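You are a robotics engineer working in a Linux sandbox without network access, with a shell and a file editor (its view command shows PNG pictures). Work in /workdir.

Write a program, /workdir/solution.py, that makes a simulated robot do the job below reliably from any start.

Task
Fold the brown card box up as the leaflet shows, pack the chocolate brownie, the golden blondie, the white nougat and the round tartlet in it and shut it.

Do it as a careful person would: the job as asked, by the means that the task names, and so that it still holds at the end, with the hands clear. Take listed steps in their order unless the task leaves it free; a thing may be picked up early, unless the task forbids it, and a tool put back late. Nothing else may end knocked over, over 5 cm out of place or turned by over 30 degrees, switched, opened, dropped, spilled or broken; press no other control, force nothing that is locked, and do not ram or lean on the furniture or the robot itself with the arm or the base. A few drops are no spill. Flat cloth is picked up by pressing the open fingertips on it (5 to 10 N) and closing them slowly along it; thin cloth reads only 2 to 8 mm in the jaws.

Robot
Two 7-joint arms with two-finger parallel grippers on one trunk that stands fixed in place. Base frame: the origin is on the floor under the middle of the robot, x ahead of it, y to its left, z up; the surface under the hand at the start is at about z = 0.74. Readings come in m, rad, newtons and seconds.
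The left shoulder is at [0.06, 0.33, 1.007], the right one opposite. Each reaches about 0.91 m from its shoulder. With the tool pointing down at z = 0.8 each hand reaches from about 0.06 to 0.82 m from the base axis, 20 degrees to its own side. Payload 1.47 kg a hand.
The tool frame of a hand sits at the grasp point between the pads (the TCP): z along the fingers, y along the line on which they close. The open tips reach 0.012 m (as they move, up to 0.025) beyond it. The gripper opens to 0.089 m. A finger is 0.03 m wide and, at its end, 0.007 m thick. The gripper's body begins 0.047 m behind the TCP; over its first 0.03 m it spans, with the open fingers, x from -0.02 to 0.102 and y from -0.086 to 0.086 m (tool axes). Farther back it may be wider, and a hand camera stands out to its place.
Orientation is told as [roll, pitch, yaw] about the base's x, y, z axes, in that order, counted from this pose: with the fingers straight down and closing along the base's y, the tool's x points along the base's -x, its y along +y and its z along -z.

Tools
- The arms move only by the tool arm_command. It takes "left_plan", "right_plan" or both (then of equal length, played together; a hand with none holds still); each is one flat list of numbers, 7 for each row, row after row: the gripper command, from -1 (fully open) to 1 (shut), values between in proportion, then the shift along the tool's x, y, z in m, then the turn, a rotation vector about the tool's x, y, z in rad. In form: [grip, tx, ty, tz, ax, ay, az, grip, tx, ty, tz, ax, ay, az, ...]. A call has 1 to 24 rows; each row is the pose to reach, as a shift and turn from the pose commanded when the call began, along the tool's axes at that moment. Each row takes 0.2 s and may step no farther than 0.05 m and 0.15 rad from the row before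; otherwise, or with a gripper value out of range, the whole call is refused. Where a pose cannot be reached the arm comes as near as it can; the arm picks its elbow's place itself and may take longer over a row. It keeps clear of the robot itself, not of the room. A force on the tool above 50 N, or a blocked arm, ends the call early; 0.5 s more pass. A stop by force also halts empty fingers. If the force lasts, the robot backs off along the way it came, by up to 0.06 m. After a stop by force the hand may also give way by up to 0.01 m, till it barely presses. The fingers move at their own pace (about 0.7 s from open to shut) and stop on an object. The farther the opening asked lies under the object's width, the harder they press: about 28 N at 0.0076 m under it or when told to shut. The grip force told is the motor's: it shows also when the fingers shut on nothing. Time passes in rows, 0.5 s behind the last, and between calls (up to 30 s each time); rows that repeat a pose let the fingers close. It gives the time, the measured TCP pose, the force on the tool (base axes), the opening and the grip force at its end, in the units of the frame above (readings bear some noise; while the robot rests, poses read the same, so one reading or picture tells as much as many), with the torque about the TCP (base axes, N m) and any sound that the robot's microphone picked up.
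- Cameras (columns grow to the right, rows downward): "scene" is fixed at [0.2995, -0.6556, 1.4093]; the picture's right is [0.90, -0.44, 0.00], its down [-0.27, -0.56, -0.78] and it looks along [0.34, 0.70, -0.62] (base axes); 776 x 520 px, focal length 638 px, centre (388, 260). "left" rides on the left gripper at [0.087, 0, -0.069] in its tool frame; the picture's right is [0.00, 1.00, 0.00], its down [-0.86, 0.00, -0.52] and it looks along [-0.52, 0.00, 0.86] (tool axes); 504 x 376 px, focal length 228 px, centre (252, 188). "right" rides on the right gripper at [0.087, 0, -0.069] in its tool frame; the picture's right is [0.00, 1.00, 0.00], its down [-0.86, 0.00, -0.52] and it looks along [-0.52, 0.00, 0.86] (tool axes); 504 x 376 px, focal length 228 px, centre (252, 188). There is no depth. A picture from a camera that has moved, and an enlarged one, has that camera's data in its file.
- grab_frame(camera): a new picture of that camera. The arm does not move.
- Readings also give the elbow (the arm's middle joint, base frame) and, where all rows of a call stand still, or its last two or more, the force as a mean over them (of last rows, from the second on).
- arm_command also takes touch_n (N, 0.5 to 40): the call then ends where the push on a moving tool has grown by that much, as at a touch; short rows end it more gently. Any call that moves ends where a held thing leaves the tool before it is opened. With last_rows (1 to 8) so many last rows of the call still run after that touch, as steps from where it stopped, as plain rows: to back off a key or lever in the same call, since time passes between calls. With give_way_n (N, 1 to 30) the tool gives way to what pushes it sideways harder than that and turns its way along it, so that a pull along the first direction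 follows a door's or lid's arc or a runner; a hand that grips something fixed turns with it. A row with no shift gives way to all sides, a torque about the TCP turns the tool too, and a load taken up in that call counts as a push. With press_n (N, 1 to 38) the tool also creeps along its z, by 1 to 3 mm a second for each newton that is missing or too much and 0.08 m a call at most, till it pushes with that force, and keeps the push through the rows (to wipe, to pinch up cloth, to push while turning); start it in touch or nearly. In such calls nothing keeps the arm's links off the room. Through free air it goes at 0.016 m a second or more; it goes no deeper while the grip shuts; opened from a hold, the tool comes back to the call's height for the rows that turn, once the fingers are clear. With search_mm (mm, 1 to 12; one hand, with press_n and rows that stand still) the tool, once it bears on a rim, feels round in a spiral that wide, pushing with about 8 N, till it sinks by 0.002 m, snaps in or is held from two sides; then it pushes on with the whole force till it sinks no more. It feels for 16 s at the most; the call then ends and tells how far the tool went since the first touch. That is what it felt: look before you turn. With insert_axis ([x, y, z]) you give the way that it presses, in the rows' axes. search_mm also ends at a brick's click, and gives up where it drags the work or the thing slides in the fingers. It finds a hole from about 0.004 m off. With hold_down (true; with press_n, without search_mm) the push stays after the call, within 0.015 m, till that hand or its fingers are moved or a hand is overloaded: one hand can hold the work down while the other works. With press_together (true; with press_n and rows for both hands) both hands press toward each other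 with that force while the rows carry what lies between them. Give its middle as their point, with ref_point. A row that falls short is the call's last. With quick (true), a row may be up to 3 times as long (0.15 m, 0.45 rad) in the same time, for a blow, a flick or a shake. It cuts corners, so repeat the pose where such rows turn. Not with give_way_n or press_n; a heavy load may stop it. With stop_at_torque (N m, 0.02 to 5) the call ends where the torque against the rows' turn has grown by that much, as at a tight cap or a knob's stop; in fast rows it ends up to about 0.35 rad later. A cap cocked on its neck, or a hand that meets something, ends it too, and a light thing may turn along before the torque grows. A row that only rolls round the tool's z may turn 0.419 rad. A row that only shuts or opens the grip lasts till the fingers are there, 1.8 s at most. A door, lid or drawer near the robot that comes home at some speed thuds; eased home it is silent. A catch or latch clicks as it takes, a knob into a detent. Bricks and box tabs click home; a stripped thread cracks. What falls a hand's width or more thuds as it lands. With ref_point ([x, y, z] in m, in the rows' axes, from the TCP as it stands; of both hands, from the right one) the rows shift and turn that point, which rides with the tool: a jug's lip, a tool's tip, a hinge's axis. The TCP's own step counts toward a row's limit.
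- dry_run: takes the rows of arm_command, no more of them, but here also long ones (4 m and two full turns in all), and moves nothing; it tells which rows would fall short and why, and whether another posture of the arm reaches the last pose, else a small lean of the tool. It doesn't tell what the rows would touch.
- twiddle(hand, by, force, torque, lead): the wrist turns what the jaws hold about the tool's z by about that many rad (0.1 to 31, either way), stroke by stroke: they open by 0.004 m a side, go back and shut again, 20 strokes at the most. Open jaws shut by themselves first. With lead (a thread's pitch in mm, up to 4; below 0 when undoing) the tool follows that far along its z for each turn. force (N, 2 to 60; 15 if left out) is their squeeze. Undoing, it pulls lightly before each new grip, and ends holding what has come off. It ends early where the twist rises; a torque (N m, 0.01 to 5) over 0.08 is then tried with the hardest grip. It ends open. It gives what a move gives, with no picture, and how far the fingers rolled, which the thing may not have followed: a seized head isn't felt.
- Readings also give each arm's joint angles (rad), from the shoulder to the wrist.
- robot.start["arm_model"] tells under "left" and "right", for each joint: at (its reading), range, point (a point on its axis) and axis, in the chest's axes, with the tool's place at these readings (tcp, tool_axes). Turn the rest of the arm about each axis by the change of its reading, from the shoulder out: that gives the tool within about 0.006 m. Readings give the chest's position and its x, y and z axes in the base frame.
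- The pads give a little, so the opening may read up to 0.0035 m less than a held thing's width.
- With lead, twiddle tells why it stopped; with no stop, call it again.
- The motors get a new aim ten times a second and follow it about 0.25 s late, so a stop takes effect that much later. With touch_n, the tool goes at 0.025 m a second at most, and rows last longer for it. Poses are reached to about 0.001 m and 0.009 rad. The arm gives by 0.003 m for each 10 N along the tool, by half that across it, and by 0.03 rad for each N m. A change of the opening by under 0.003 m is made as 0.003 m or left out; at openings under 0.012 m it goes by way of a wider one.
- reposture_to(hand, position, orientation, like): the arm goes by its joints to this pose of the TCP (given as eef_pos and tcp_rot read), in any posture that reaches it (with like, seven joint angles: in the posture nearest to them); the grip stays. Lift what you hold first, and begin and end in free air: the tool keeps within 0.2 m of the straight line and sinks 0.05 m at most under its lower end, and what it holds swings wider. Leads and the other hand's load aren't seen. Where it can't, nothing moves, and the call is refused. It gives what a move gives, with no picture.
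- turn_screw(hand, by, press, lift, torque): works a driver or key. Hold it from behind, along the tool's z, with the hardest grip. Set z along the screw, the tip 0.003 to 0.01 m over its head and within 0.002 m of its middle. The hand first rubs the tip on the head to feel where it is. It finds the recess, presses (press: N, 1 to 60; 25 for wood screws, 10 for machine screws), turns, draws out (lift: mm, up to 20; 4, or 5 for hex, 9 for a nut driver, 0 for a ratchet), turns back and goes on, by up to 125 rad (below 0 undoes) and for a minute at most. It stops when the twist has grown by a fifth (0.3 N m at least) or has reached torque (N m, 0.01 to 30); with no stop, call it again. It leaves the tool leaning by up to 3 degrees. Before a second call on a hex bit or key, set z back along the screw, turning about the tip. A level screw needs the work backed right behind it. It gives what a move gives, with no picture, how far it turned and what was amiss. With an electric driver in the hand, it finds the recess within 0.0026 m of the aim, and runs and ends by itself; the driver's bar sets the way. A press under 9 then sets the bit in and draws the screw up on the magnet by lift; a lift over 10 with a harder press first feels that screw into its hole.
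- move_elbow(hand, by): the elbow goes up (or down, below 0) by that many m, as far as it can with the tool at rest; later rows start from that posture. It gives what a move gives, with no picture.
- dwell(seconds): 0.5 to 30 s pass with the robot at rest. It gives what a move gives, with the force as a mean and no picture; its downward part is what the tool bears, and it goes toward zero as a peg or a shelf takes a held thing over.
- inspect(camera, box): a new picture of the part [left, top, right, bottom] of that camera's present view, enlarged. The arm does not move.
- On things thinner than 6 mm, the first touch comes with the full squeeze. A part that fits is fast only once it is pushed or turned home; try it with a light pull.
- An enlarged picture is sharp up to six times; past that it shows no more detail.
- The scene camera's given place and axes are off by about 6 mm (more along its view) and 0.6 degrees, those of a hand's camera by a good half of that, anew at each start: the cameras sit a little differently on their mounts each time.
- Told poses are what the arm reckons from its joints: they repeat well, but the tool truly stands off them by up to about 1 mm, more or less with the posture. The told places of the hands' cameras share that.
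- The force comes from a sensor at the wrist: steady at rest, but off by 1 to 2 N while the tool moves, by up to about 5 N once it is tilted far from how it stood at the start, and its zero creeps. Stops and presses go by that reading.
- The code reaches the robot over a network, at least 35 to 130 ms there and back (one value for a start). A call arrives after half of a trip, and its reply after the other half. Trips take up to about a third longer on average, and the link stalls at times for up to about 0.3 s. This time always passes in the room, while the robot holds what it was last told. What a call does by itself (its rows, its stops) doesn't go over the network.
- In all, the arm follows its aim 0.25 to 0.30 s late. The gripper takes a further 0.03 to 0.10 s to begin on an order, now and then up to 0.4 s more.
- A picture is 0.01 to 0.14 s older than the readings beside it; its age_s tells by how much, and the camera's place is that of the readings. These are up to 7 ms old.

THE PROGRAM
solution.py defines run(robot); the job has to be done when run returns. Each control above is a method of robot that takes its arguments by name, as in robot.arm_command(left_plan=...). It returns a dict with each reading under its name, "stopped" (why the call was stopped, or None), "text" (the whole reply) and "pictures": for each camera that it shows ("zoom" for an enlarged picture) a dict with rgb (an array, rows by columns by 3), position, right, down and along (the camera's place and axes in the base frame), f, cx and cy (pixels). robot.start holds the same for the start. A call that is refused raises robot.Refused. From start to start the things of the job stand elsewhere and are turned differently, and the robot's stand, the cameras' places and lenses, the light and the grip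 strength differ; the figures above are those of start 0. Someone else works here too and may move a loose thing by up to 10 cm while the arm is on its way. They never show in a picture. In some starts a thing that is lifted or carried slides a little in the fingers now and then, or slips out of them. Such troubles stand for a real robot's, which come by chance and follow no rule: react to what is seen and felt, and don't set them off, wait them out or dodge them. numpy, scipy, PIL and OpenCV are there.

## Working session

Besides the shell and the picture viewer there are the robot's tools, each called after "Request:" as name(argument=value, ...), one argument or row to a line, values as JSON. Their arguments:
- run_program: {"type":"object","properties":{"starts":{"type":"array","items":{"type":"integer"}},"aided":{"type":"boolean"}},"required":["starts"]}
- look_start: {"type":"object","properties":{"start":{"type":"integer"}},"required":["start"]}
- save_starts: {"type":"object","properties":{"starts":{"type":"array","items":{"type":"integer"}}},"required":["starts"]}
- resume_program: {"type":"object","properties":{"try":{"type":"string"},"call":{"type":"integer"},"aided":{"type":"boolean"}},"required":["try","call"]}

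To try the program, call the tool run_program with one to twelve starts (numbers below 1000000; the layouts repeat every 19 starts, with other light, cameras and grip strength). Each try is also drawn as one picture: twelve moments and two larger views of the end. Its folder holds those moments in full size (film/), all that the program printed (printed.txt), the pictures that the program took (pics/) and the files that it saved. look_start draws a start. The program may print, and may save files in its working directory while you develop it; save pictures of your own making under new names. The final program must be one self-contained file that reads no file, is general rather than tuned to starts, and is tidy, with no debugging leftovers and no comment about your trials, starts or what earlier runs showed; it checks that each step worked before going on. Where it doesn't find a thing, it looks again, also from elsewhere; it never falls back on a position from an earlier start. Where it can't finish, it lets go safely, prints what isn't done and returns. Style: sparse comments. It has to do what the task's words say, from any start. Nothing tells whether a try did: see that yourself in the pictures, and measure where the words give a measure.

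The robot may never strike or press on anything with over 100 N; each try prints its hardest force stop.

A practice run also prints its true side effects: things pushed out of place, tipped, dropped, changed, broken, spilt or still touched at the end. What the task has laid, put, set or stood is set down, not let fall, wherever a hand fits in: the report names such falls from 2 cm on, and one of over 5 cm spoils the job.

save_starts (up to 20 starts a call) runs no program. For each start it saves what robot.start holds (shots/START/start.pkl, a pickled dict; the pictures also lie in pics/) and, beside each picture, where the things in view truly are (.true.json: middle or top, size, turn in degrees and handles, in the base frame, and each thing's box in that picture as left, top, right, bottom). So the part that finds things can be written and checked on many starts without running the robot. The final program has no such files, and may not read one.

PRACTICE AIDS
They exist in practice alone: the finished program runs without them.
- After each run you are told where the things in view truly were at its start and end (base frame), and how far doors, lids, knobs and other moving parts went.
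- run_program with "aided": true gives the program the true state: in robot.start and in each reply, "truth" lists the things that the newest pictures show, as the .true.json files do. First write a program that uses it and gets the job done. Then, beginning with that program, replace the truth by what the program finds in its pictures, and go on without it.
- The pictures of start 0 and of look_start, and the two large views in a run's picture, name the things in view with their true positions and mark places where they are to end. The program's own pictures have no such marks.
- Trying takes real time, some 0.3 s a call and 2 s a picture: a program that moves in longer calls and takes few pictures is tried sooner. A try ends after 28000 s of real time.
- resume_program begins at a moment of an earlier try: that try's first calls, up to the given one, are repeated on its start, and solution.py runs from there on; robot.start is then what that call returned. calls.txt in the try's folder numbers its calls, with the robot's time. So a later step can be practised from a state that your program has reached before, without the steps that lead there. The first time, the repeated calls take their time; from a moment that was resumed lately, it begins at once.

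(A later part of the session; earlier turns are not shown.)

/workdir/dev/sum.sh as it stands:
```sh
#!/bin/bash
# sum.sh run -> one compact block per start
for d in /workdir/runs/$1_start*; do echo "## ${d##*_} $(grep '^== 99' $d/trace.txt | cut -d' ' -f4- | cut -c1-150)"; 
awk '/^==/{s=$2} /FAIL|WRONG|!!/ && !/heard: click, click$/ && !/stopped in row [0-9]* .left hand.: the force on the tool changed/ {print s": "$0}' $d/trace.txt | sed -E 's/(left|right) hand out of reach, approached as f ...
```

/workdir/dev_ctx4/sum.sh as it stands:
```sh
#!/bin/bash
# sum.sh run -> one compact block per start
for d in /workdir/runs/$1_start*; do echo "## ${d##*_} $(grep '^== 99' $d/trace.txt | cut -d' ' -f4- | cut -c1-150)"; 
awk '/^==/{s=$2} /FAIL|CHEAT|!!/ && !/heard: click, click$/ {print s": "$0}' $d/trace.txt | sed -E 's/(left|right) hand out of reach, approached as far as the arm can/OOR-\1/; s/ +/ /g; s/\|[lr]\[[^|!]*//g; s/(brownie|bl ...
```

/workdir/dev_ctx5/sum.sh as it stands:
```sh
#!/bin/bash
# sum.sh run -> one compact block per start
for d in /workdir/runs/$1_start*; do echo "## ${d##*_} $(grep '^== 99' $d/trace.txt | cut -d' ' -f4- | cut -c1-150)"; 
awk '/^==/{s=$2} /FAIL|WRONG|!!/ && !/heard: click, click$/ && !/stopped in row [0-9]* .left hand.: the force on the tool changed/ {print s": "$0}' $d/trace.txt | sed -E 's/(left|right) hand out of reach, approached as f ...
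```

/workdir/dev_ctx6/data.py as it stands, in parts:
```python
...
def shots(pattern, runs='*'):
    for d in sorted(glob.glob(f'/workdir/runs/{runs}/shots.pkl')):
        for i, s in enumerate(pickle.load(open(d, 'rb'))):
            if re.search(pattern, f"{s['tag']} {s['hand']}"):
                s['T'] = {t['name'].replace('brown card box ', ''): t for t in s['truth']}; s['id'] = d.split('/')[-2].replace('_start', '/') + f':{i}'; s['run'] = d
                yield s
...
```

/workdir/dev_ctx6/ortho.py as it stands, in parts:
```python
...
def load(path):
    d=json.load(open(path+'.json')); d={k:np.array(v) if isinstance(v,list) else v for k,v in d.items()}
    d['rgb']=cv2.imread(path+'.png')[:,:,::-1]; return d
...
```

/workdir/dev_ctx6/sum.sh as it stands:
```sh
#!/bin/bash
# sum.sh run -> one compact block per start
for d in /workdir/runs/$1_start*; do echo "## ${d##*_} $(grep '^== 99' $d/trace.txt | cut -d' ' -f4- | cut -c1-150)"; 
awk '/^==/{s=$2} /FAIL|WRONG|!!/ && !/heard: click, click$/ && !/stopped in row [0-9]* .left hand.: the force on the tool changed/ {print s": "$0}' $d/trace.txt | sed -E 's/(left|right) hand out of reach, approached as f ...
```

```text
truly, at the end (base frame, m): brown card box inside top [0.476, -0.165, 0.743], turned -105.0 degrees; brown card box right side middle [0.451, -0.248, 0.764], turned to 89.7 degrees (shut 90.0, open 0.0); brown card box right lid wing middle [0.455, -0.245, 0.766], turned to 87.6 degrees (shut 90.0, open 0.0); brown card box right back ear middle [0.527, -0.242, 0.764], turned to 94.3 degrees (shut 90.0, open 0.0); square board middle [0.675, 0.228, 0.745], turned 138.0 degrees; brown card box right front ear middle [0.388, -0.201, 0.764], turned to 89.6 degrees (shut 90.0, open 0.0); brown card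 box lid middle [0.479, -0.166, 0.783], turned to 93.1 degrees (shut 90.0, open 0.0); brown card box left side middle [0.497, -0.081, 0.764], turned to 89.7 degrees (shut 90.0, open 0.0); brown card box left lid wing middle [0.499, -0.085, 0.766], turned to 87.6 degrees (shut 90.0, open 0.0); brown card box wall top middle [0.403, -0.145, 0.787], turned to 89.5 degrees (shut 90.0, open 0.0); brown card box back wall middle [0.548, -0.184, 0.764], turned to 89.6 degrees (shut 90.0, open 0.0); brown card box inner wall middle [0.407, -0.146, 0.764], turned to 89.5 degrees (shut 90.0, open 0.0); brown card box lid flap middle [0.41, -0.147, 0.762], turned to 87.0 degrees (shut 90.0, open 0.0); brown card box front wall middle [0.4, -0.144, 0.764], turned to 89.3 degrees (shut 90.0, open 0.0)
truly, parts that move: brown card box right side turns from 90 (shut) to 0 (open) degrees: 0 at the start, 0 to 140 on the way, 89.7 at the end; brown card box right back ear turns from 90 (shut) to 0 (open) degrees: 0 at the start, -11.7 to 161.1 on the way, 94.3 at the end; brown card box right front ear turns from 90 (shut) to 0 (open) degrees: -0 at the start, -11.7 to 149.5 on the way, 89.6 at the end; brown card box back wall turns from 90 (shut) to 0 (open) degrees: -0 at the start, -2.1 to 90.7 on the way, 89.6 at the end; brown card box front wall turns from 90 (shut) to 0 (open) degrees: -0 at the start, -0.1 to 92.5 on the way, 89.3 at the end; brown card box wall top turns from 90 (shut) to 0 (open) degrees: -0 at the start, -0.1 to 94.1 on the way, 89.5 at the end; brown card box right lid wing turns from 90 (shut) to 0 (open) degrees: 0 at the start, 0 to 95.3 on the way, 87.6 at the end; brown card box inner wall turns from 90 (shut) to 0 (open) degrees: 0 at the start,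 0 to 123.3 on the way, 89.5 at the end
t=822 bw=90 fw=89 iw=90 lbe=94 lfe=90 llw=88 ls=90 lid=93 lf=87 rbe=94 rfe=90 rlw=88 rs=90 wt=90 [35, 35, 13] [-33, 35, 13] [35, -23, 13] [-32, -24, 13]

start 27: the program ran to its end; ended at 777 s after 442 calls; force stops 0; side effects: none; picture: runs/060_start27/film.png
truly, at the start (base frame, m): brown card box middle [0.484, -0.279, 0.741], turned -8.0 degrees; chocolate brownie middle [0.554, 0.122, 0.76], turned 57.0 degrees; brown card box inside top [0.484, -0.277, 0.743], turned -8.0 degrees; golden blondie middle [0.609, 0.193, 0.76], turned 47.0 degrees; white nougat middle [0.483, 0.176, 0.76], turned 50.0 degrees; round tartlet middle [0.537, 0.248, 0.76], turned 53.0 degrees; square board middle [0.546, 0.185, 0.745], turned 53.0 degrees; brown card box left back ear middle [0.389, -0.166, 0.741], turned to 0.0 degrees (shut 90.0, open 0.0); brown card box back wall middle [0.497, -0.18, 0.741], turned to -0.0 degrees (shut 90.0, open 0.0); brown card box left lid wing middle [0.412, -0.071, 0.741], turned to 0.0 degrees (shut 90.0, open 0.0); brown card box lid middle [0.51, -0.087, 0.741], turned to 0.0 degrees (shut 90.0, open 0.0); brown card box left side middle [0.376, -0.264, 0.741], turned to 0.0 degrees (shut 90.0, open 0.0); brown card box right back ear middle [0.605, -0.195, 0.741], turned to 0.0 degrees (shut 90.0, open 0.0); brown card box lid flap middle [0.522, 0.002, 0.741], turned to 0.0 degrees (shut 90.0, open 0.0); brown card box right lid wing middle [0.608, -0.097, 0.741], turned to 0.0 degrees (shut 90.0, open 0.0); brown card box right side middle [0.592, -0.293, 0.741], turned to 0.0 degrees (shut 90.0, open 0.0)
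truly, at the end (base frame, m): brown card box inside top [0.473, -0.164, 0.743], turned -105.0 degrees; square board middle [0.546, 0.185, 0.745], turned 53.0 degrees; brown card box right side middle [0.449, -0.248, 0.764], turned to 89.6 degrees (shut 90.0, open 0.0); brown card box right lid wing middle [0.453, -0.245, 0.766], turned to 87.6 degrees (shut 90.0, open 0.0); brown card box right back ear middle [0.524, -0.241, 0.764], turned to 94.2 degrees (shut 90.0, open 0.0); brown card box right front ear middle [0.385, -0.202, 0.764], turned to 89.6 degrees (shut 90.0, open 0.0); brown card box lid middle [0.476, -0.165, 0.783], turned to 92.7 degrees (shut 90.0, open 0.0); brown card box left side middle [0.493, -0.08, 0.764], turned to 89.7 degrees (shut 90.0, open 0.0); brown card box left lid wing middle [0.495, -0.085, 0.766], turned to 87.6 degrees (shut 90.0, open 0.0); brown card box wall top middle [0.4, -0.145, 0.787], turned to 82.7 degrees (shut 90.0, open 0.0); brown card box back wall middle [0.545, -0.183, 0.764], turned to 90.0 degrees (shut 90.0, open 0.0); brown card box inner wall middle [0.403, -0.146, 0.765], turned to 96.3 degrees (shut 90.0, open 0.0); brown card box lid flap middle [0.407, -0.147, 0.762], turned to 87.6 degrees (shut 90.0, open 0.0); brown card box front wall middle [0.397, -0.144, 0.764], turned to 89.4 degrees (shut 90.0, open 0.0)
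truly, parts that move: brown card box left back ear turns from 90 (shut) to 0 (open) degrees: 0 at the start, -10.5 to 163.6 on the way, 95.1 at the end; brown card box back wall turns from 90 (shut) to 0 (open) degrees: -0 at the start, -2.1 to 90.7 on the way, 90 at the end; brown card box left lid wing turns from 90 (shut) to 0 (open) degrees: 0 at the start, 0 to 97.7 on the way, 87.6 at the end; brown card box lid turns from 90 (shut) to 0 (open) degrees: 0 at the start, -2.3 to 92.7 on the way, 92.7 at the end; brown card box left side turns from 90 (shut) to 0 (open) degrees: 0 at the start, 0 to 139.5 on the way, 89.7 at the end; brown card box right back ear turns from 90 (shut) to 0 (open) degrees: 0 at the start, -18.3 to 161.8 on the way, 94.2 at the end; brown card box lid flap turns from 90 (shut) to 0 (open) degrees: 0 at the start, 0 to 121.1 on the way, 87.6 at the end; brown card box right lid wing turns from 90 (shut) to 0 (open) degrees: 0 at the start, 0 to 94.6 on the way, 87.6 at the end
t=777 bw=90 fw=89 iw=96 lbe=95 lfe=90 llw=88 ls=90 lid=93 lf=88 rbe=94 rfe=90 rlw=88 rs=90 wt=83 [34, 37, 13] [-34, 37, 13] [34, -22, 13] [-34, -26, 13]

start 28: the program ran to its end; ended at 816 s after 451 calls; force stops 1, the hardest at 50 N; side effects: none; picture: runs/060_start28/film.png
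truly, at the start (base frame, m): brown card box middle [0.422, -0.155, 0.741], turned 172.0 degrees; chocolate brownie middle [0.443, 0.319, 0.76], turned -129.0 degrees; brown card box inside top [0.421, -0.157, 0.743], turned 172.0 degrees; golden blondie middle [0.381, 0.253, 0.76], turned -139.0 degrees; white nougat middle [0.508, 0.257, 0.76], turned -136.0 degrees; round tartlet middle [0.447, 0.191, 0.76], turned -133.0 degrees; brown card box front wall middle [0.435, -0.057, 0.741], turned to -0.0 degrees (shut 90.0, open 0.0); brown card box wall top middle [0.438, -0.031, 0.741], turned to -0.0 degrees (shut 90.0, open 0.0); brown card box inner wall middle [0.442, -0.006, 0.741], turned to 0.0 degrees (shut 90.0, open 0.0); brown card box left front ear middle [0.543, -0.069, 0.741], turned to -0.0 degrees (shut 90.0, open 0.0); brown card box left side middle [0.53, -0.17, 0.741], turned to 0.0 degrees (shut 90.0, open 0.0); brown card box right front ear middle [0.327, -0.04, 0.741], turned to -0.0 degrees (shut 90.0, open 0.0); brown card box right side middle [0.313, -0.141, 0.741], turned to 0.0 degrees (shut 90.0, open 0.0); brown card box back wall middle [0.408, -0.254, 0.741], turned to -0.0 degrees (shut 90.0, open 0.0); square board middle [0.445, 0.255, 0.745], turned -133.0 degrees; brown card box left back ear middle [0.516, -0.268, 0.741], turned to 0.0 degrees (shut 90.0, open 0.0)
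truly, at the end (base frame, m): brown card box inside top [0.433, -0.165, 0.743], turned -104.0 degrees; square board middle [0.445, 0.255, 0.745], turned -133.0 degrees; brown card box right side middle [0.41, -0.248, 0.764], turned to 89.6 degrees (shut 90.0, open 0.0); brown card box right lid wing middle [0.413, -0.245, 0.766], turned to 87.6 degrees (shut 90.0, open 0.0); brown card box right back ear middle [0.485, -0.241, 0.764], turned to 94.4 degrees (shut 90.0, open 0.0); brown card box right front ear middle [0.346, -0.203, 0.764], turned to 89.6 degrees (shut 90.0, open 0.0); brown card box lid middle [0.436, -0.166, 0.783], turned to 92.3 degrees (shut 90.0, open 0.0); brown card box left side middle [0.453, -0.08, 0.764], turned to 89.6 degrees (shut 90.0, open 0.0); brown card box left lid wing middle [0.454, -0.085, 0.766], turned to 87.6 degrees (shut 90.0, open 0.0); brown card box back wall middle [0.505, -0.183, 0.764], turned to 90.4 degrees (shut 90.0, open 0.0); brown card box wall top middle [0.36, -0.146, 0.787], turned to 84.9 degrees (shut 90.0, open 0.0); brown card box inner wall middle [0.364, -0.147, 0.765], turned to 94.2 degrees (shut 90.0, open 0.0); brown card box lid flap middle [0.367, -0.148, 0.762], turned to 88.1 degrees (shut 90.0, open 0.0); brown card box front wall middle [0.357, -0.145, 0.764], turned to 89.4 degrees (shut 90.0, open 0.0)
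truly, parts that move: brown card box front wall turns from 90 (shut) to 0 (open) degrees: -0 at the start, -0 to 91 on the way, 89.4 at the end; brown card box wall top turns from 90 (shut) to 0 (open) degrees: -0 at the start, -0.1 to 89.2 on the way, 84.9 at the end; brown card box inner wall turns from 90 (shut) to 0 (open) degrees: 0 at the start, 0 to 123.7 on the way, 94.2 at the end; brown card box left front ear turns from 90 (shut) to 0 (open) degrees: -0 at the start, -6.9 to 148.2 on the way, 89.6 at the end; brown card box left side turns from 90 (shut) to 0 (open) degrees: 0 at the start, 0 to 137.7 on the way, 89.6 at the end; brown card box right front ear turns from 90 (shut) to 0 (open) degrees: -0 at the start, -21.5 to 148.3 on the way, 89.6 at the end; brown card box right side turns from 90 (shut) to 0 (open) degrees: 0 at the start, 0 to 143.7 on the way, 89.6 at the end; brown card box back wall turns from 90 (shut) to 0 (open) degrees: -0 at the start, -0.9 to 90.7 on the way, 90.4 at the end
t=816 bw=90 fw=89 iw=94 lbe=95 lfe=90 llw=88 ls=90 lid=92 lf=88 rbe=94 rfe=90 rlw=88 rs=90 wt=85 [33, 38, 13] [-33, 37, 13] [36, -25, 13] [-33, -28, 13]

start 31: the program ran to its end; ended at 746 s after 421 calls; force stops 0; side effects: none; picture: runs/060_start31/film.png
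truly, at the start (base frame, m): brown card box middle [0.554, -0.183, 0.741], turned -101.0 degrees; chocolate brownie middle [0.554, 0.062, 0.76], turned -14.0 degrees; brown card box inside top [0.556, -0.184, 0.743], turned -101.0 degrees; golden blondie middle [0.64, 0.035, 0.76], turned -24.0 degrees; white nougat middle [0.582, 0.148, 0.76], turned -21.0 degrees; round tartlet middle [0.668, 0.12, 0.76], turned -18.0 degrees; brown card box right front ear middle [0.433, -0.271, 0.741], turned to -0.0 degrees (shut 90.0, open 0.0); brown card box front wall middle [0.456, -0.165, 0.741], turned to -0.0 degrees (shut 90.0, open 0.0); brown card box wall top middle [0.431, -0.16, 0.741], turned to -0.0 degrees (shut 90.0, open 0.0); brown card box inner wall middle [0.406, -0.155, 0.741], turned to 0.0 degrees (shut 90.0, open 0.0); brown card box right side middle [0.533, -0.291, 0.741], turned to 0.0 degrees (shut 90.0, open 0.0); square board middle [0.611, 0.091, 0.745], turned -18.0 degrees; brown card box left front ear middle [0.475, -0.057, 0.741], turned to -0.0 degrees (shut 90.0, open 0.0); brown card box right back ear middle [0.63, -0.309, 0.741], turned to 0.0 degrees (shut 90.0, open 0.0); brown card box left side middle [0.575, -0.076, 0.741], turned to 0.0 degrees (shut 90.0, open 0.0); brown card box back wall middle [0.651, -0.202, 0.741], turned to -0.0 degrees (shut 90.0, open 0.0)
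truly, at the end (base frame, m): brown card box inside top [0.458, -0.185, 0.743], turned -105.0 degrees; brown card box right side middle [0.434, -0.268, 0.764], turned to 89.6 degrees (shut 90.0, open 0.0); brown card box right lid wing middle [0.437, -0.265, 0.766], turned to 87.6 degrees (shut 90.0, open 0.0); brown card box right back ear middle [0.509, -0.262, 0.764], turned to 94.3 degrees (shut 90.0, open 0.0); square board middle [0.611, 0.091, 0.745], turned -18.0 degrees; brown card box right front ear middle [0.37, -0.222, 0.764], turned to 89.6 degrees (shut 90.0, open 0.0); brown card box lid middle [0.461, -0.186, 0.783], turned to 92.6 degrees (shut 90.0, open 0.0); brown card box back wall middle [0.53, -0.204, 0.764], turned to 90.1 degrees (shut 90.0, open 0.0); brown card box wall top middle [0.385, -0.165, 0.787], turned to 89.7 degrees (shut 90.0, open 0.0); brown card box inner wall middle [0.389, -0.166, 0.764], turned to 89.4 degrees (shut 90.0, open 0.0); brown card box lid flap middle [0.392, -0.167, 0.762], turned to 87.7 degrees (shut 90.0, open 0.0); brown card box front wall middle [0.382, -0.165, 0.764], turned to 89.3 degrees (shut 90.0, open 0.0); brown card box left side middle [0.478, -0.101, 0.764], turned to 89.6 degrees (shut 90.0, open 0.0); brown card box left lid wing middle [0.48, -0.105, 0.766], turned to 87.6 degrees (shut 90.0, open 0.0)
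truly, parts that move: brown card box right front ear turns from 90 (shut) to 0 (open) degrees: -0 at the start, -14 to 149.5 on the way, 89.6 at the end; brown card box front wall turns from 90 (shut) to 0 (open) degrees: -0 at the start, -0.1 to 91.5 on the way, 89.3 at the end; brown card box wall top turns from 90 (shut) to 0 (open) degrees: -0 at the start, -0 to 94 on the way, 89.7 at the end; brown card box inner wall turns from 90 (shut) to 0 (open) degrees: 0 at the start, 0 to 124.7 on the way, 89.4 at the end; brown card box right side turns from 90 (shut) to 0 (open) degrees: 0 at the start, 0 to 141.1 on the way, 89.6 at the end; brown card box left front ear turns from 90 (shut) to 0 (open) degrees: -0 at the start, -13 to 149.1 on the way, 89.6 at the end; brown card box right back ear turns from 90 (shut) to 0 (open) degrees: 0 at the start, -14 to 161.6 on the way, 94.3 at the end; brown card box left side turns from 90 (shut) to 0 (open) degrees: 0 at the start, 0 to 140.6 on the way, 89.6 at the end
t=746 bw=90 fw=89 iw=89 lbe=94 lfe=90 llw=88 ls=90 lid=93 lf=88 rbe=94 rfe=90 rlw=88 rs=90 wt=90 [34, 37, 13] [-33, 37, 13] [35, -21, 13] [-33, -30, 13]

start 34: the program ran to its end; ended at 771 s after 418 calls; force stops 0; side effects: none; picture: runs/060_start34/film.png
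truly, at the start (base frame, m): brown card box middle [0.529, -0.219, 0.741], turned -150.0 degrees; chocolate brownie middle [0.577, 0.079, 0.76], turned 67.0 degrees; brown card box inside top [0.53, -0.22, 0.743], turned -150.0 degrees; golden blondie middle [0.618, 0.159, 0.76], turned 57.0 degrees; white nougat middle [0.497, 0.119, 0.76], turned 60.0 degrees; round tartlet middle [0.537, 0.2, 0.76], turned 63.0 degrees; brown card box back wall middle [0.579, -0.305, 0.741], turned to -0.0 degrees (shut 90.0, open 0.0); brown card box front wall middle [0.479, -0.133, 0.741], turned to -0.0 degrees (shut 90.0, open 0.0); brown card box left side middle [0.624, -0.164, 0.741], turned to 0.0 degrees (shut 90.0, open 0.0); brown card box right side middle [0.435, -0.274, 0.741], turned to 0.0 degrees (shut 90.0, open 0.0); brown card box wall top middle [0.466, -0.111, 0.741], turned to -0.0 degrees (shut 90.0, open 0.0); brown card box left back ear middle [0.673, -0.249, 0.741], turned to 0.0 degrees (shut 90.0, open 0.0); brown card box left front ear middle [0.572, -0.076, 0.741], turned to -0.0 degrees (shut 90.0, open 0.0); brown card box right back ear middle [0.485, -0.359, 0.741], turned to 0.0 degrees (shut 90.0, open 0.0); square board middle [0.557, 0.139, 0.745], turned 63.0 degrees; brown card box inner wall middle [0.453, -0.089, 0.741], turned to 0.0 degrees (shut 90.0, open 0.0)
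truly, at the end (base frame, m): brown card box inside top [0.473, -0.163, 0.743], turned -105.0 degrees; square board middle [0.557, 0.139, 0.745], turned 63.0 degrees; brown card box right side middle [0.448, -0.246, 0.764], turned to 89.7 degrees (shut 90.0, open 0.0); brown card box right lid wing middle [0.453, -0.244, 0.766], turned to 87.6 degrees (shut 90.0, open 0.0); brown card box right back ear middle [0.523, -0.241, 0.764], turned to 95.7 degrees (shut 90.0, open 0.0); brown card box right front ear middle [0.385, -0.2, 0.764], turned to 89.6 degrees (shut 90.0, open 0.0); brown card box left side middle [0.494, -0.079, 0.764], turned to 89.7 degrees (shut 90.0, open 0.0); brown card box lid middle [0.476, -0.164, 0.783], turned to 93.3 degrees (shut 90.0, open 0.0); brown card box left lid wing middle [0.496, -0.084, 0.766], turned to 87.6 degrees (shut 90.0, open 0.0); brown card box wall top middle [0.4, -0.143, 0.787], turned to 87.1 degrees (shut 90.0, open 0.0); brown card box back wall middle [0.545, -0.183, 0.764], turned to 89.4 degrees (shut 90.0, open 0.0); brown card box inner wall middle [0.404, -0.145, 0.765], turned to 92.0 degrees (shut 90.0, open 0.0); brown card box lid flap middle [0.408, -0.145, 0.762], turned to 86.8 degrees (shut 90.0, open 0.0); brown card box front wall middle [0.397, -0.143, 0.764], turned to 89.4 degrees (shut 90.0, open 0.0)
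truly, parts that move: brown card box back wall turns from 90 (shut) to 0 (open) degrees: -0 at the start, -2.1 to 90.7 on the way, 89.4 at the end; brown card box front wall turns from 90 (shut) to 0 (open) degrees: -0 at the start, -0.1 to 92.3 on the way, 89.4 at the end; brown card box left side turns from 90 (shut) to 0 (open) degrees: 0 at the start, 0 to 138.9 on the way, 89.7 at the end; brown card box right side turns from 90 (shut) to 0 (open) degrees: 0 at the start, 0 to 140.9 on the way, 89.7 at the end; brown card box wall top turns from 90 (shut) to 0 (open) degrees: -0 at the start, -0 to 91.8 on the way, 87.1 at the end; brown card box left back ear turns from 90 (shut) to 0 (open) degrees: 0 at the start, -9.3 to 161.3 on the way, 95.2 at the end; brown card box left front ear turns from 90 (shut) to 0 (open) degrees: -0 at the start, -9.3 to 148.2 on the way, 89.6 at the end; brown card box right back ear turns from 90 (shut) to 0 (open) degrees: 0 at the start, -13.5 to 161.7 on the way, 95.7 at the end
t=771 bw=89 fw=89 iw=92 lbe=95 lfe=90 llw=88 ls=90 lid=93 lf=87 rbe=96 rfe=90 rlw=88 rs=90 wt=87 [35, 39, 13] [-33, 37, 13] [35, -22, 13] [-34, -26, 13]

start 35: the program ran to its end; ended at 747 s after 428 calls; force stops 0; side effects: none; picture: runs/060_start35/film.png
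truly, at the start (base frame, m): brown card box middle [0.436, -0.208, 0.741], turned -167.0 degrees; chocolate brownie middle [0.523, 0.054, 0.76], turned 86.0 degrees; brown card box inside top [0.437, -0.21, 0.743], turned -167.0 degrees; golden blondie middle [0.536, 0.143, 0.76], turned 76.0 degrees; white nougat middle [0.434, 0.067, 0.76], turned 79.0 degrees; round tartlet middle [0.447, 0.156, 0.76], turned 82.0 degrees; square board middle [0.485, 0.105, 0.745], turned 82.0 degrees; brown card box inner wall middle [0.401, -0.062, 0.741], turned to 0.0 degrees (shut 90.0, open 0.0); brown card box front wall middle [0.413, -0.112, 0.741], turned to -0.0 degrees (shut 90.0, open 0.0); brown card box wall top middle [0.407, -0.087, 0.741], turned to -0.0 degrees (shut 90.0, open 0.0); brown card box left front ear middle [0.519, -0.084, 0.741], turned to -0.0 degrees (shut 90.0, open 0.0); brown card box left side middle [0.543, -0.183, 0.741], turned to 0.0 degrees (shut 90.0, open 0.0); brown card box right side middle [0.33, -0.234, 0.741], turned to 0.0 degrees (shut 90.0, open 0.0); brown card box right front ear middle [0.307, -0.135, 0.741], turned to -0.0 degrees (shut 90.0, open 0.0); brown card box back wall middle [0.459, -0.305, 0.741], turned to -0.0 degrees (shut 90.0, open 0.0); brown card box left back ear middle [0.565, -0.279, 0.741], turned to 0.0 degrees (shut 90.0, open 0.0)
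truly, at the end (base frame, m): brown card box middle [0.349, -0.166, 0.741], turned -105.0 degrees; brown card box inside top [0.351, -0.166, 0.743], turned -105.0 degrees; square board middle [0.485, 0.105, 0.745], turned 82.0 degrees; brown card box right back ear middle [0.401, -0.243, 0.764], turned to 96.6 degrees (shut 90.0, open 0.0); brown card box right lid wing middle [0.33, -0.246, 0.766], turned to 87.6 degrees (shut 90.0, open 0.0); brown card box right side middle [0.327, -0.249, 0.764], turned to 89.7 degrees (shut 90.0, open 0.0); brown card box back wall middle [0.423, -0.186, 0.764], turned to 90.0 degrees (shut 90.0, open 0.0); brown card box lid middle [0.354, -0.167, 0.783], turned to 92.6 degrees (shut 90.0, open 0.0); brown card box left side middle [0.372, -0.082, 0.764], turned to 89.7 degrees (shut 90.0, open 0.0); brown card box left lid wing middle [0.374, -0.087, 0.766], turned to 87.6 degrees (shut 90.0, open 0.0); brown card box right front ear middle [0.263, -0.202, 0.764], turned to 89.6 degrees (shut 90.0, open 0.0); brown card box wall top middle [0.278, -0.146, 0.787], turned to 86.6 degrees (shut 90.0, open 0.0); brown card box lid flap middle [0.286, -0.148, 0.762], turned to 87.6 degrees (shut 90.0, open 0.0); brown card box inner wall middle [0.282, -0.147, 0.765], turned to 92.5 degrees (shut 90.0, open 0.0); brown card box front wall middle [0.275, -0.146, 0.764], turned to 89.4 degrees (shut 90.0, open 0.0)
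truly, parts that move: brown card box inner wall turns from 90 (shut) to 0 (open) degrees: 0 at the start, 0 to 123.6 on the way, 92.5 at the end; brown card box front wall turns from 90 (shut) to 0 (open) degrees: -0 at the start, -0.1 to 91.8 on the way, 89.4 at the end; brown card box wall top turns from 90 (shut) to 0 (open) degrees: -0 at the start, -0 to 91.4 on the way, 86.6 at the end; brown card box left front ear turns from 90 (shut) to 0 (open) degrees: -0 at the start, -8.6 to 148.5 on the way, 89.6 at the end; brown card box left side turns from 90 (shut) to 0 (open) degrees: 0 at the start, 0 to 138.5 on the way, 89.7 at the end; brown card box right side turns from 90 (shut) to 0 (open) degrees: 0 at the start, 0 to 145 on the way, 89.7 at the end; brown card box right front ear turns from 90 (shut) to 0 (open) degrees: -0 at the start, -25 to 147.8 on the way, 89.6 at the end; brown card box back wall turns from 90 (shut) to 0 (open) degrees: -0 at the start, -0.9 to 90.8 on the way, 90 at the end
t=747 bw=90 fw=89 iw=92 lbe=96 lfe=90 llw=88 ls=90 lid=93 lf=88 rbe=97 rfe=90 rlw=88 rs=90 wt=87 [34, 37, 13] [-34, 39, 13] [35, -21, 13] [-34, -27, 13]

start 37: the program ran to its end; ended at 761 s after 425 calls; force stops 0; side effects: none; picture: runs/060_start37/film.png
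truly, at the start (base frame, m): brown card box middle [0.471, -0.279, 0.741], turned -80.0 degrees; chocolate brownie middle [0.401, 0.172, 0.76], turned -8.0 degrees; brown card box inside top [0.473, -0.279, 0.743], turned -80.0 degrees; golden blondie middle [0.489, 0.153, 0.76], turned -18.0 degrees; white nougat middle [0.419, 0.26, 0.76], turned -15.0 degrees; round tartlet middle [0.507, 0.241, 0.76], turned -12.0 degrees; brown card box left side middle [0.452, -0.172, 0.741], turned to 0.0 degrees (shut 90.0, open 0.0); brown card box left front ear middle [0.352, -0.19, 0.741], turned to -0.0 degrees (shut 90.0, open 0.0); square board middle [0.454, 0.207, 0.745], turned -12.0 degrees; brown card box left back ear middle [0.55, -0.155, 0.741], turned to 0.0 degrees (shut 90.0, open 0.0); brown card box front wall middle [0.374, -0.297, 0.741], turned to -0.0 degrees (shut 90.0, open 0.0); brown card box wall top middle [0.348, -0.301, 0.741], turned to -0.0 degrees (shut 90.0, open 0.0); brown card box back wall middle [0.569, -0.262, 0.741], turned to -0.0 degrees (shut 90.0, open 0.0); brown card box inner wall middle [0.323, -0.305, 0.741], turned to -0.0 degrees (shut 90.0, open 0.0); brown card box left lid wing middle [0.647, -0.148, 0.741], turned to 0.0 degrees (shut 90.0, open 0.0); brown card box right side middle [0.49, -0.387, 0.741], turned to 0.0 degrees (shut 90.0, open 0.0)
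truly, at the end (base frame, m): brown card box inside top [0.473, -0.165, 0.743], turned -105.0 degrees; square board middle [0.454, 0.207, 0.745], turned -12.0 degrees; brown card box right side middle [0.449, -0.249, 0.764], turned to 89.6 degrees (shut 90.0, open 0.0); brown card box right lid wing middle [0.453, -0.245, 0.766], turned to 87.6 degrees (shut 90.0, open 0.0); brown card box right back ear middle [0.524, -0.243, 0.764], turned to 94.7 degrees (shut 90.0, open 0.0); brown card box right front ear middle [0.386, -0.202, 0.764], turned to 89.6 degrees (shut 90.0, open 0.0); brown card box lid middle [0.476, -0.166, 0.783], turned to 92.3 degrees (shut 90.0, open 0.0); brown card box left side middle [0.495, -0.081, 0.764], turned to 89.7 degrees (shut 90.0, open 0.0); brown card box left lid wing middle [0.496, -0.086, 0.766], turned to 87.6 degrees (shut 90.0, open 0.0); brown card box wall top middle [0.401, -0.146, 0.787], turned to 89.6 degrees (shut 90.0, open 0.0); brown card box back wall middle [0.546, -0.185, 0.764], turned to 90.3 degrees (shut 90.0, open 0.0); brown card box inner wall middle [0.405, -0.147, 0.764], turned to 89.5 degrees (shut 90.0, open 0.0); brown card box lid flap middle [0.408, -0.148, 0.762], turned to 88.0 degrees (shut 90.0, open 0.0); brown card box front wall middle [0.398, -0.145, 0.764], turned to 89.3 degrees (shut 90.0, open 0.0)
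truly, parts that move: brown card box left side turns from 90 (shut) to 0 (open) degrees: 0 at the start, -0.1 to 139.9 on the way, 89.7 at the end; brown card box left front ear turns from 90 (shut) to 0 (open) degrees: -0 at the start, -11.5 to 148.8 on the way, 89.6 at the end; brown card box left back ear turns from 90 (shut) to 0 (open) degrees: 0 at the start, -11.5 to 161.9 on the way, 95.1 at the end; brown card box front wall turns from 90 (shut) to 0 (open) degrees: -0 at the start, -0.1 to 91.3 on the way, 89.3 at the end; brown card box wall top turns from 90 (shut) to 0 (open) degrees: -0 at the start, -0 to 94 on the way, 89.6 at the end; brown card box back wall turns from 90 (shut) to 0 (open) degrees: -0 at the start, -2.1 to 90.7 on the way, 90.3 at the end; brown card box inner wall turns from 90 (shut) to 0 (open) degrees: -0 at the start, -0 to 122.6 on the way, 89.5 at the end; brown card box left lid wing turns from 90 (shut) to 0 (open) degrees: 0 at the start, 0 to 94.7 on the way, 87.6 at the end
t=761 bw=90 fw=89 iw=90 lbe=95 lfe=90 llw=88 ls=90 lid=92 lf=88 rbe=95 rfe=90 rlw=88 rs=90 wt=90 [34, 37, 13] [-35, 38, 13] [36, -23, 13] [-33, -24, 13]
```

```bash
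cd /workdir; dev/sum.sh 060 9 | cut -c1-170
```

```text
## start14 call 404 t=730 bw=90 fw=89 iw=92 lbe=95 lfe=90 llw=88 ls=90 lid=92 lf=88 rbe=96 rfe=90 rlw=88 rs=90 wt=87 [0.469, -0.161, 0.741] -106.0
11: 360 both:1251<wings_in:1255 llw=91 lid=36 rlw=90 !! stopped in row 11 (right hand): the held thing left the tool; the commanded pose is now th
## start19 call 419 t=754 bw=89 fw=89 iw=90 lbe=94 lfe=90 llw=88 ls=90 lid=94 lf=86 rbe=94 rfe=90 rlw=88 rs=90 wt=89 [0.472, -0.165, 0.741] -105.0
5: 209 roll_front:957<front_wall:1301 fw=91 iw=80 lfe=92 rfe=92 wt=14 !! stopped in row 11 (left hand): the held thing left the tool; the commanded po
8: 318 carry_bake:1183<pack_bake:1202 !! stopped in row 1 (left hand): the held thing left the tool; the commanded pose is now the 
10: 355 carry_bake:1183<pack_bake:1202 !! stopped in row 1 (left hand): the held thing left the tool; the commanded pose is now the 
11: 384 both:1251<wings_in:1255 llw=90 lid=36 rlw=89 !! stopped in row 11 (left hand): the held thing left the tool; the commanded pose is now the
11: WRONG gauge lid 89 94
## start20 call 396 t=588 lbe=95 lfe=86 ls=81 rbe=95 rfe=86 rs=85 [0.462, -0.162, 0.742] -115.0
5: 258 lift:863<raise_front:939 wt=1 !! stopped in row 5 (left hand): the held thing left the tool; the commanded pose is now the 
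5: 274 lift:863<raise_front:939 !! stopped in row 7 (left hand): the held thing left the tool; the commanded pose is now the 
5: FAIL the edge of a wall slips off the finger
5: 362 lift:863<raise_front:939 !! stopped in row 6 (left hand): the held thing left the tool; the commanded pose is now the 
5: FAIL the edge of a wall slips off the finger
## start21 call 411 t=751 bw=90 fw=89 iw=89 lbe=94 lfe=90 llw=88 ls=90 lid=92 lf=88 rbe=94 rfe=90 rlw=88 rs=90 wt=90 [0.474, -0.164, 0.741] -105.0
11: 376 both:1251<wings_in:1255 llw=89 lid=38 rlw=90 !! stopped in row 11 (left hand): the held thing left the tool; the commanded pose is now the
## start23 call 420 t=765 bw=89 fw=89 iw=93 lbe=95 lfe=90 llw=88 ls=90 lid=94 lf=86 rbe=92 rfe=90 rlw=88 rs=90 wt=86 [0.473, -0.165, 0.741] -105.0
5: 215 roll_front:961<front_wall:1301 iw=91 !! stopped in row 2 (left hand): the held thing left the tool; the commanded pose is now the 
11: 385 both:1251<wings_in:1255 llw=92 lid=38 rlw=91 !! stopped in row 11 (left hand): the held thing left the tool; the commanded pose is now the
11: WRONG gauge lid 89 94
## start25 call 481 t=822 bw=90 fw=89 iw=90 lbe=94 lfe=90 llw=88 ls=90 lid=93 lf=87 rbe=94 rfe=90 rlw=88 rs=90 wt=90 [0.474, -0.164, 0.741] -105.0
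5: 251 roll_front:961<front_wall:1301 fw=91 iw=81 lfe=93 rfe=93 wt=25 !! stopped in row 2 (left hand): the held thing left the tool; the commanded pos
8: 360 carry_bake:1186<pack_bake:1202 !! stopped in row 4 (left hand): the held thing left the tool; the commanded pose is now the 
8: FAIL check
11: 446 both:1251<wings_in:1255 llw=84 rlw=87 !! stopped in row 8 (left hand): the held thing left the tool; the commanded pose is now the 
11: WRONG gauge lid 89 93
## start27 call 442 t=777 bw=90 fw=89 iw=96 lbe=95 lfe=90 llw=88 ls=90 lid=93 lf=88 rbe=94 rfe=90 rlw=88 rs=90 wt=83 [0.471, -0.164, 0.741] -105.0
5: 236 let_go:821<roll_front:958 !! stopped in row 7 (left hand): the held thing left the tool; the commanded pose is now the 
7: 327 carry_bake:1190<pack_bake:1202 !! stopped in row 11 (left hand): the held thing left the tool; the commanded pose is now the
11: 407 both:1251<wings_in:1255 llw=90 lid=37 rlw=87 !! stopped in row 11 (left hand): the held thing left the tool; the commanded pose is now the
## start28 call 451 t=816 bw=90 fw=89 iw=94 lbe=95 lfe=90 llw=88 ls=90 lid=92 lf=88 rbe=94 rfe=90 rlw=88 rs=90 wt=85 [0.431, -0.164, 0.741] -104.0
0: 25 drag:789<bring:800 !! stopped in row 2 (right hand): the force on the tool passed its limit at 50 N (the reading
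0: FAIL a hand has run into something
11: 416 both:1251<wings_in:1255 llw=85 rlw=90 !! stopped in row 6 (left hand): the held thing left the tool; the commanded pose is now the 
## start31 call 421 t=746 bw=90 fw=89 iw=89 lbe=94 lfe=90 llw=88 ls=90 lid=93 lf=88 rbe=94 rfe=90 rlw=88 rs=90 wt=90 [0.456, -0.185, 0.741] -105.0
5: 206 roll_front:961<front_wall:1301 iw=98 wt=10 !! stopped in row 2 (left hand): the held thing left the tool; the commanded pose is now the 
8: 313 carry_bake:1183<pack_bake:1202 !! stopped in row 1 (left hand): the held thing left the tool; the commanded pose is now the 
9: 340 carry_bake:1183<pack_bake:1202 !! stopped in row 1 (left hand): the held thing left the tool; the commanded pose is now the 
## start34 call 418 t=771 bw=89 fw=89 iw=92 lbe=95 lfe=90 llw=88 ls=90 lid=93 lf=87 rbe=96 rfe=90 rlw=88 rs=90 wt=87 [0.471, -0.163, 0.741] -105.0
5: 211 let_go:821<roll_front:958 !! stopped in row 7 (left hand): the held thing left the tool; the commanded pose is now the 
5: 214 roll_front:961<front_wall:1301 iw=107 !! stopped in row 3 (left hand): the held thing left the tool; the commanded pose is now the 
11: WRONG gauge lid 89 93
## start35 call 428 t=747 bw=90 fw=89 iw=92 lbe=96 lfe=90 llw=88 ls=90 lid=93 lf=88 rbe=97 rfe=90 rlw=88 rs=90 wt=87 [0.349, -0.166, 0.741] -105.0
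5: 225 roll_front:961<front_wall:1301 iw=106 ls=83 !! stopped in row 3 (left hand): the held thing left the tool; the commanded pose is now the 
8: 327 carry_bake:1183<pack_bake:1202 !! stopped in row 1 (left hand): the held thing left the tool; the commanded pose is now the 
8: 328 carry_bake:1183<pack_bake:1202 !! stopped in row 1 (left hand): the held thing left the tool; the commanded pose is now the 
11: 393 both:1251<wings_in:1255 llw=80 rlw=80 !! stopped in row 4 (left hand): the held thing left the tool; the commanded pose is now the 
## start37 call 425 t=761 bw=90 fw=89 iw=90 lbe=95 lfe=90 llw=88 ls=90 lid=92 lf=88 rbe=95 rfe=90 rlw=88 rs=90 wt=90 [0.472, -0.165, 0.741] -105.0
5: 209 let_go:821<roll_front:958 !! stopped in row 6 (left hand): the held thing left the tool; the commanded pose is now the 
7: 298 carry_bake:1183<pack_bake:1202 !! stopped in row 1 (left hand): the held thing left the tool; the commanded pose is now the 
11: 381 both:1251<wings_in:1255 llw=86 rlw=89 !! stopped in row 10 (right hand): the held thing left the tool; the commanded pose is now th
```

```bash
cd /workdir && awk '/^== 5/{f=1} f' runs/060_start20/trace.txt | grep -v '^STATE' | cut -c1-170 | head -48; grep '^STATE' runs/060_start20/trace.txt | sed -n 6p | cut -c1-420
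```

```text
== 5 locking the front wall call 237 t=376 lbe=95 lfe=86 ls=81 rbe=95 rfe=86 rs=85 [0.418, -0.146, 0.742] -113.0
JOINTS [-0.8, -0.2, 1.6, 2.1, 0.1, 0.9, 0.8] [0.3, -0.6, -0.1, 2.6, -0.1, 0.9, 0.2]
238 raise_front:928<front_wall:1301 
239 approach:705<raise_front:929  |r[0,0,0] w0.0 g19.9
242 hold:813<raise_front:938  |r[0,0,0] w0.0 g20.1
243 hold:815<raise_front:938  |r[3,-4,13] w0.0 g21.6
244 bear:259<hold:816  |r[3,-2,26] w0.0 g22.0
245 bear:259<hold:816  |r[3,0,30] w0.0 g22.0
246 bear:259<hold:816  |r[2,3,31] w0.0 g21.8
247 bear:259<hold:816  |r[0,4,32] w0.0 g22.3
248 lift:852<raise_front:939  |r[0,4,31] w0.0 g21.9
249 lift:854<raise_front:939  |r[0,4,32] w0.0 g21.9
250 bear:259<lift:855  |r[0,4,32] w0.0 g22.3
251 bear:259<lift:855  |r[0,4,32] w0.0 g21.8
252 bear:259<lift:855  |l[0,-1,2] w71.7 g0.6 |r[0,4,32] w0.0 g21.8
253 lift:856<raise_front:939  |l[-1,-4,4] w70.1 g2.8 |r[0,4,32] w0.0 g21.6
254 bear:259<lift:858  |l[2,-12,3] w72.3 g7.4 |r[0,5,31] w0.0 g22.0
255 bear:259<lift:858  |l[0,-16,3] w73.3 g8.9 |r[0,5,31] w0.0 g21.9
256 bear:259<lift:858  |l[1,-16,3] w73.3 g9.4 |r[0,5,31] w0.0 g21.8
257 bear:259<lift:858  |l[0,-18,2] w73.3 g9.8 |r[0,6,31] w0.0 g21.8
258 lift:863<raise_front:939 box[0.421,-0.147,0.742]-114/0 wt=1 |r[1,0,3] w0.0 g20.0 !! stopped in row 5 (left hand): the held thing left the tool; the commanded pose is 
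259 lift:863<raise_front:939 box[0.44,-0.154,0.742]-114/1 fw=13 iw=7 wt=8 |l[0,-4,-1] w70.4 g2.2 |r[0,2,3] w0.0 g20.1
260 lift:865<raise_front:939 fw=0 iw=0 wt=0 |r[0,1,2] w0.0 g19.9
261 lift:852<raise_front:939  |r[0,1,3] w0.0 g19.8
262 lift:854<raise_front:939  |r[0,1,3] w0.0 g19.6
263 bear:259<lift:855  |r[0,1,3] w0.0 g20.0
264 bear:259<lift:855  |r[0,1,3] w0.0 g20.0
265 bear:259<lift:855  |l[2,-1,2] w69.4 g0.2 |r[0,1,3] w0.0 g20.4
266 bear:259<lift:855  |l[1,-1,3] w70.1 g0.5 |r[0,1,3] w0.0 g20.2
267 lift:856<raise_front:939  |l[0,-1,2] w70.1 g0.0 |r[0,1,3] w0.0 g20.3
268 bear:259<lift:858  |l[1,-1,2] w69.4 g0.1 |r[0,1,3] w0.0 g20.5
269 bear:259<lift:858  |r[0,1,3] w0.0 g20.2
270 bear:259<lift:858  |l[0,-3,1] w70.1 g0.8 |r[0,1,3] w0.0 g19.5
271 bear:259<lift:858 box[0.445,-0.155,0.741]-114/0 |l[0,-3,0] w70.4 g1.7 |r[0,2,2] w0.0 g19.9
272 bear:259<lift:858 box[0.448,-0.156,0.741]-115/0 |l[1,-10,3] w71.7 g6.0 |r[0,2,2] w0.0 g20.4
273 bear:259<lift:858  |l[1,-15,4] w73.0 g7.7 |r[0,2,2] w0.0 g20.2
274 lift:863<raise_front:939 box[0.458,-0.16,0.741]-115/0 |r[0,1,1] w0.0 g20.3 !! stopped in row 7 (left hand): the held thing left the tool; the commanded pose is now th
275 lift:863<raise_front:939  |r[0,0,0] w0.0 g20.3
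276 lift:865<raise_front:939  |r[0,0,0] w0.0 g20.2
277 lift:852<raise_front:939  |r[0,0,1] w0.0 g20.1
278 lift:854<raise_front:939  |r[0,0,0] w0.0 g20.2
279 bear:259<lift:855  |r[0,0,1] w0.0 g20.6
280 bear:259<lift:855  |r[0,0,1] w0.0 g20.0
281 bear:259<lift:855  |l[0,0,2] w70.1 g0.7 |r[0,0,1] w0.0 g20.5
282 lift:856<raise_front:939  |l[-1,-1,2] w70.1 g0.0 |r[0,0,1] w0.0 g20.2
283 bear:259<lift:858  |r[0,1,0] w0.0 g20.3
284 bear:259<lift:858  |r[0,1,1] w0.0 g20.1
285 bear:259<lift:858  |r[0,0,0] w0.0 g20.1
STATE {"i": 5, "n": 237, "clock": 376.1, "B": [0.41783723914453286, -0.14538612986797278, 0.74, -113.03151301331214], "folds": "{('side', 1): 86, ('side', -1): 80, ('ear', -1, -1): 88, ('ear', -1, 1): 94, ('ear', 1, -1): 85, ('ear', 1, 1): 94}", "room": [0.202, 0.732, 0.03834000000000001], "mount": {"left": [-0.0017674095921879041, -0.003067840781662317, -0.0013675080322375604, -0.0009298695224609193, 0.0075657721057
```

```bash
cd /workdir && for d in runs/060_start*; do echo -n "${d##*_} "; grep '^STATE' $d/trace.txt | sed -n 2p | grep -o '"room": [^]]*]' | cut -c1-50; done; sed -n '1,40p' runs/060_start28/trace.txt | grep -v '^STATE\|JOINTS' | cut -c1-200 | sed -n '8,30p'; python3 - <<'E'
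import pickle, cv2, numpy as np
S=pickle.load(open('/workdir/runs/060_start20/shots.pkl','rb'))
T=pickle.load(open('/workdir/runs/060_start28/shots.pkl','rb'))
cv2.imwrite('/workdir/view/o.png',np.vstack([np.hstack([s['pic']['rgb'][...,::-1] for s in R[:3]]) for R in (S,T)]))
E
```

```text
start14 "room": [0.29400000000000004, 0.8220000000000001, 
start19 "room": [0.35000000000000003, 0.8800000000000001, 
start20 "room": [0.202, 0.732, 0.03834000000000001]
start21 "room": [0.398, 0.928, 0.09967000000000002]
start23 "room": [0.29800000000000004, 0.8280000000000001, 
start25 "room": [0.398, 0.928, 0.08167]
start27 "room": [0.29800000000000004, 0.8260000000000001, 
start28 "room": [0.24600000000000005, 0.778, 0.11333]
start31 "room": [0.35000000000000003, 0.802, -0.0463299999
start34 "room": [0.29800000000000004, 0.8420000000000001, 
start35 "room": [0.24600000000000005, 0.6980000000000001, 
start37 "room": [0.29400000000000004, 0.8240000000000001, 
9 overview:620<find_box:628 
11 drag:770<bring:800  |l[0,0,0] w0.0 g19.5 |r[0,0,0] w0.0 g19.7
12 drag:771<bring:800  |l[0,0,0] w0.0 g19.6 |r[-1,0,0] w0.0 g19.6
13 drag:773<bring:800  |l[0,0,0] w0.0 g19.3 |r[0,0,0] w0.0 g19.7
14 bear:259<drag:776  |l[1,0,5] w0.0 g17.9 |r[-1,0,0] w0.0 g19.4
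15 bear:259<drag:776  |l[2,-1,8] w0.0 g18.0 |r[0,0,0] w0.0 g19.3
16 bear:259<drag:776  |l[0,0,8] w0.0 g17.8 |r[0,0,0] w0.0 g19.8
17 bear:259<drag:776  |l[0,0,7] w0.0 g17.9 |r[1,0,6] w0.0 g18.1
18 bear:259<drag:776  |l[0,0,8] w0.0 g18.2 |r[1,0,7] w0.0 g17.7
19 drag:789<bring:800  |l[0,0,8] w0.0 g18.2 |r[0,0,8] w0.0 g17.9
20 drag:789<bring:800 box[0.423,-0.149,0.742]178/0 |l[-3,1,9] w0.0 g18.0 |r[2,4,8] w0.0 g18.4
21 drag:789<bring:800 box[0.424,-0.143,0.742]-175/0 |l[-4,0,7] w0.0 g18.1 |r[2,4,8] w0.0 g18.5
22 drag:789<bring:800 box[0.424,-0.139,0.742]-169/0 |l[-4,-1,10] w0.0 g17.9 |r[2,4,8] w0.0 g17.9
23 drag:789<bring:800 box[0.426,-0.136,0.742]-163/0 |l[-3,-3,9] w0.0 g17.5 |r[1,4,8] w0.0 g17.8
24 drag:789<bring:800 box[0.427,-0.134,0.742]-157/0 |l[-3,-2,9] w0.0 g18.5 |r[1,4,7] w0.0 g18.1
25 drag:789<bring:800 box[0.424,-0.139,0.742]-154/0 |l[0,0,0] w0.0 g19.3 |r[1,0,2] w0.0 g19.9 !! stopped in row 2 (right hand): the force on the tool passed its limit at 50 N (the reading
FAIL a hand has run into something
26 back_off:235<withdraw:239 box[0.422,-0.14,0.742]-153/0 |r[0,0,0] w0.0 g19.6
27 back_off:235<withdraw:239 
28 withdraw:240 
29 survey:648<lay_out:1305 
30 survey:648<lay_out:1305 
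31 overview:620<survey:649 
```

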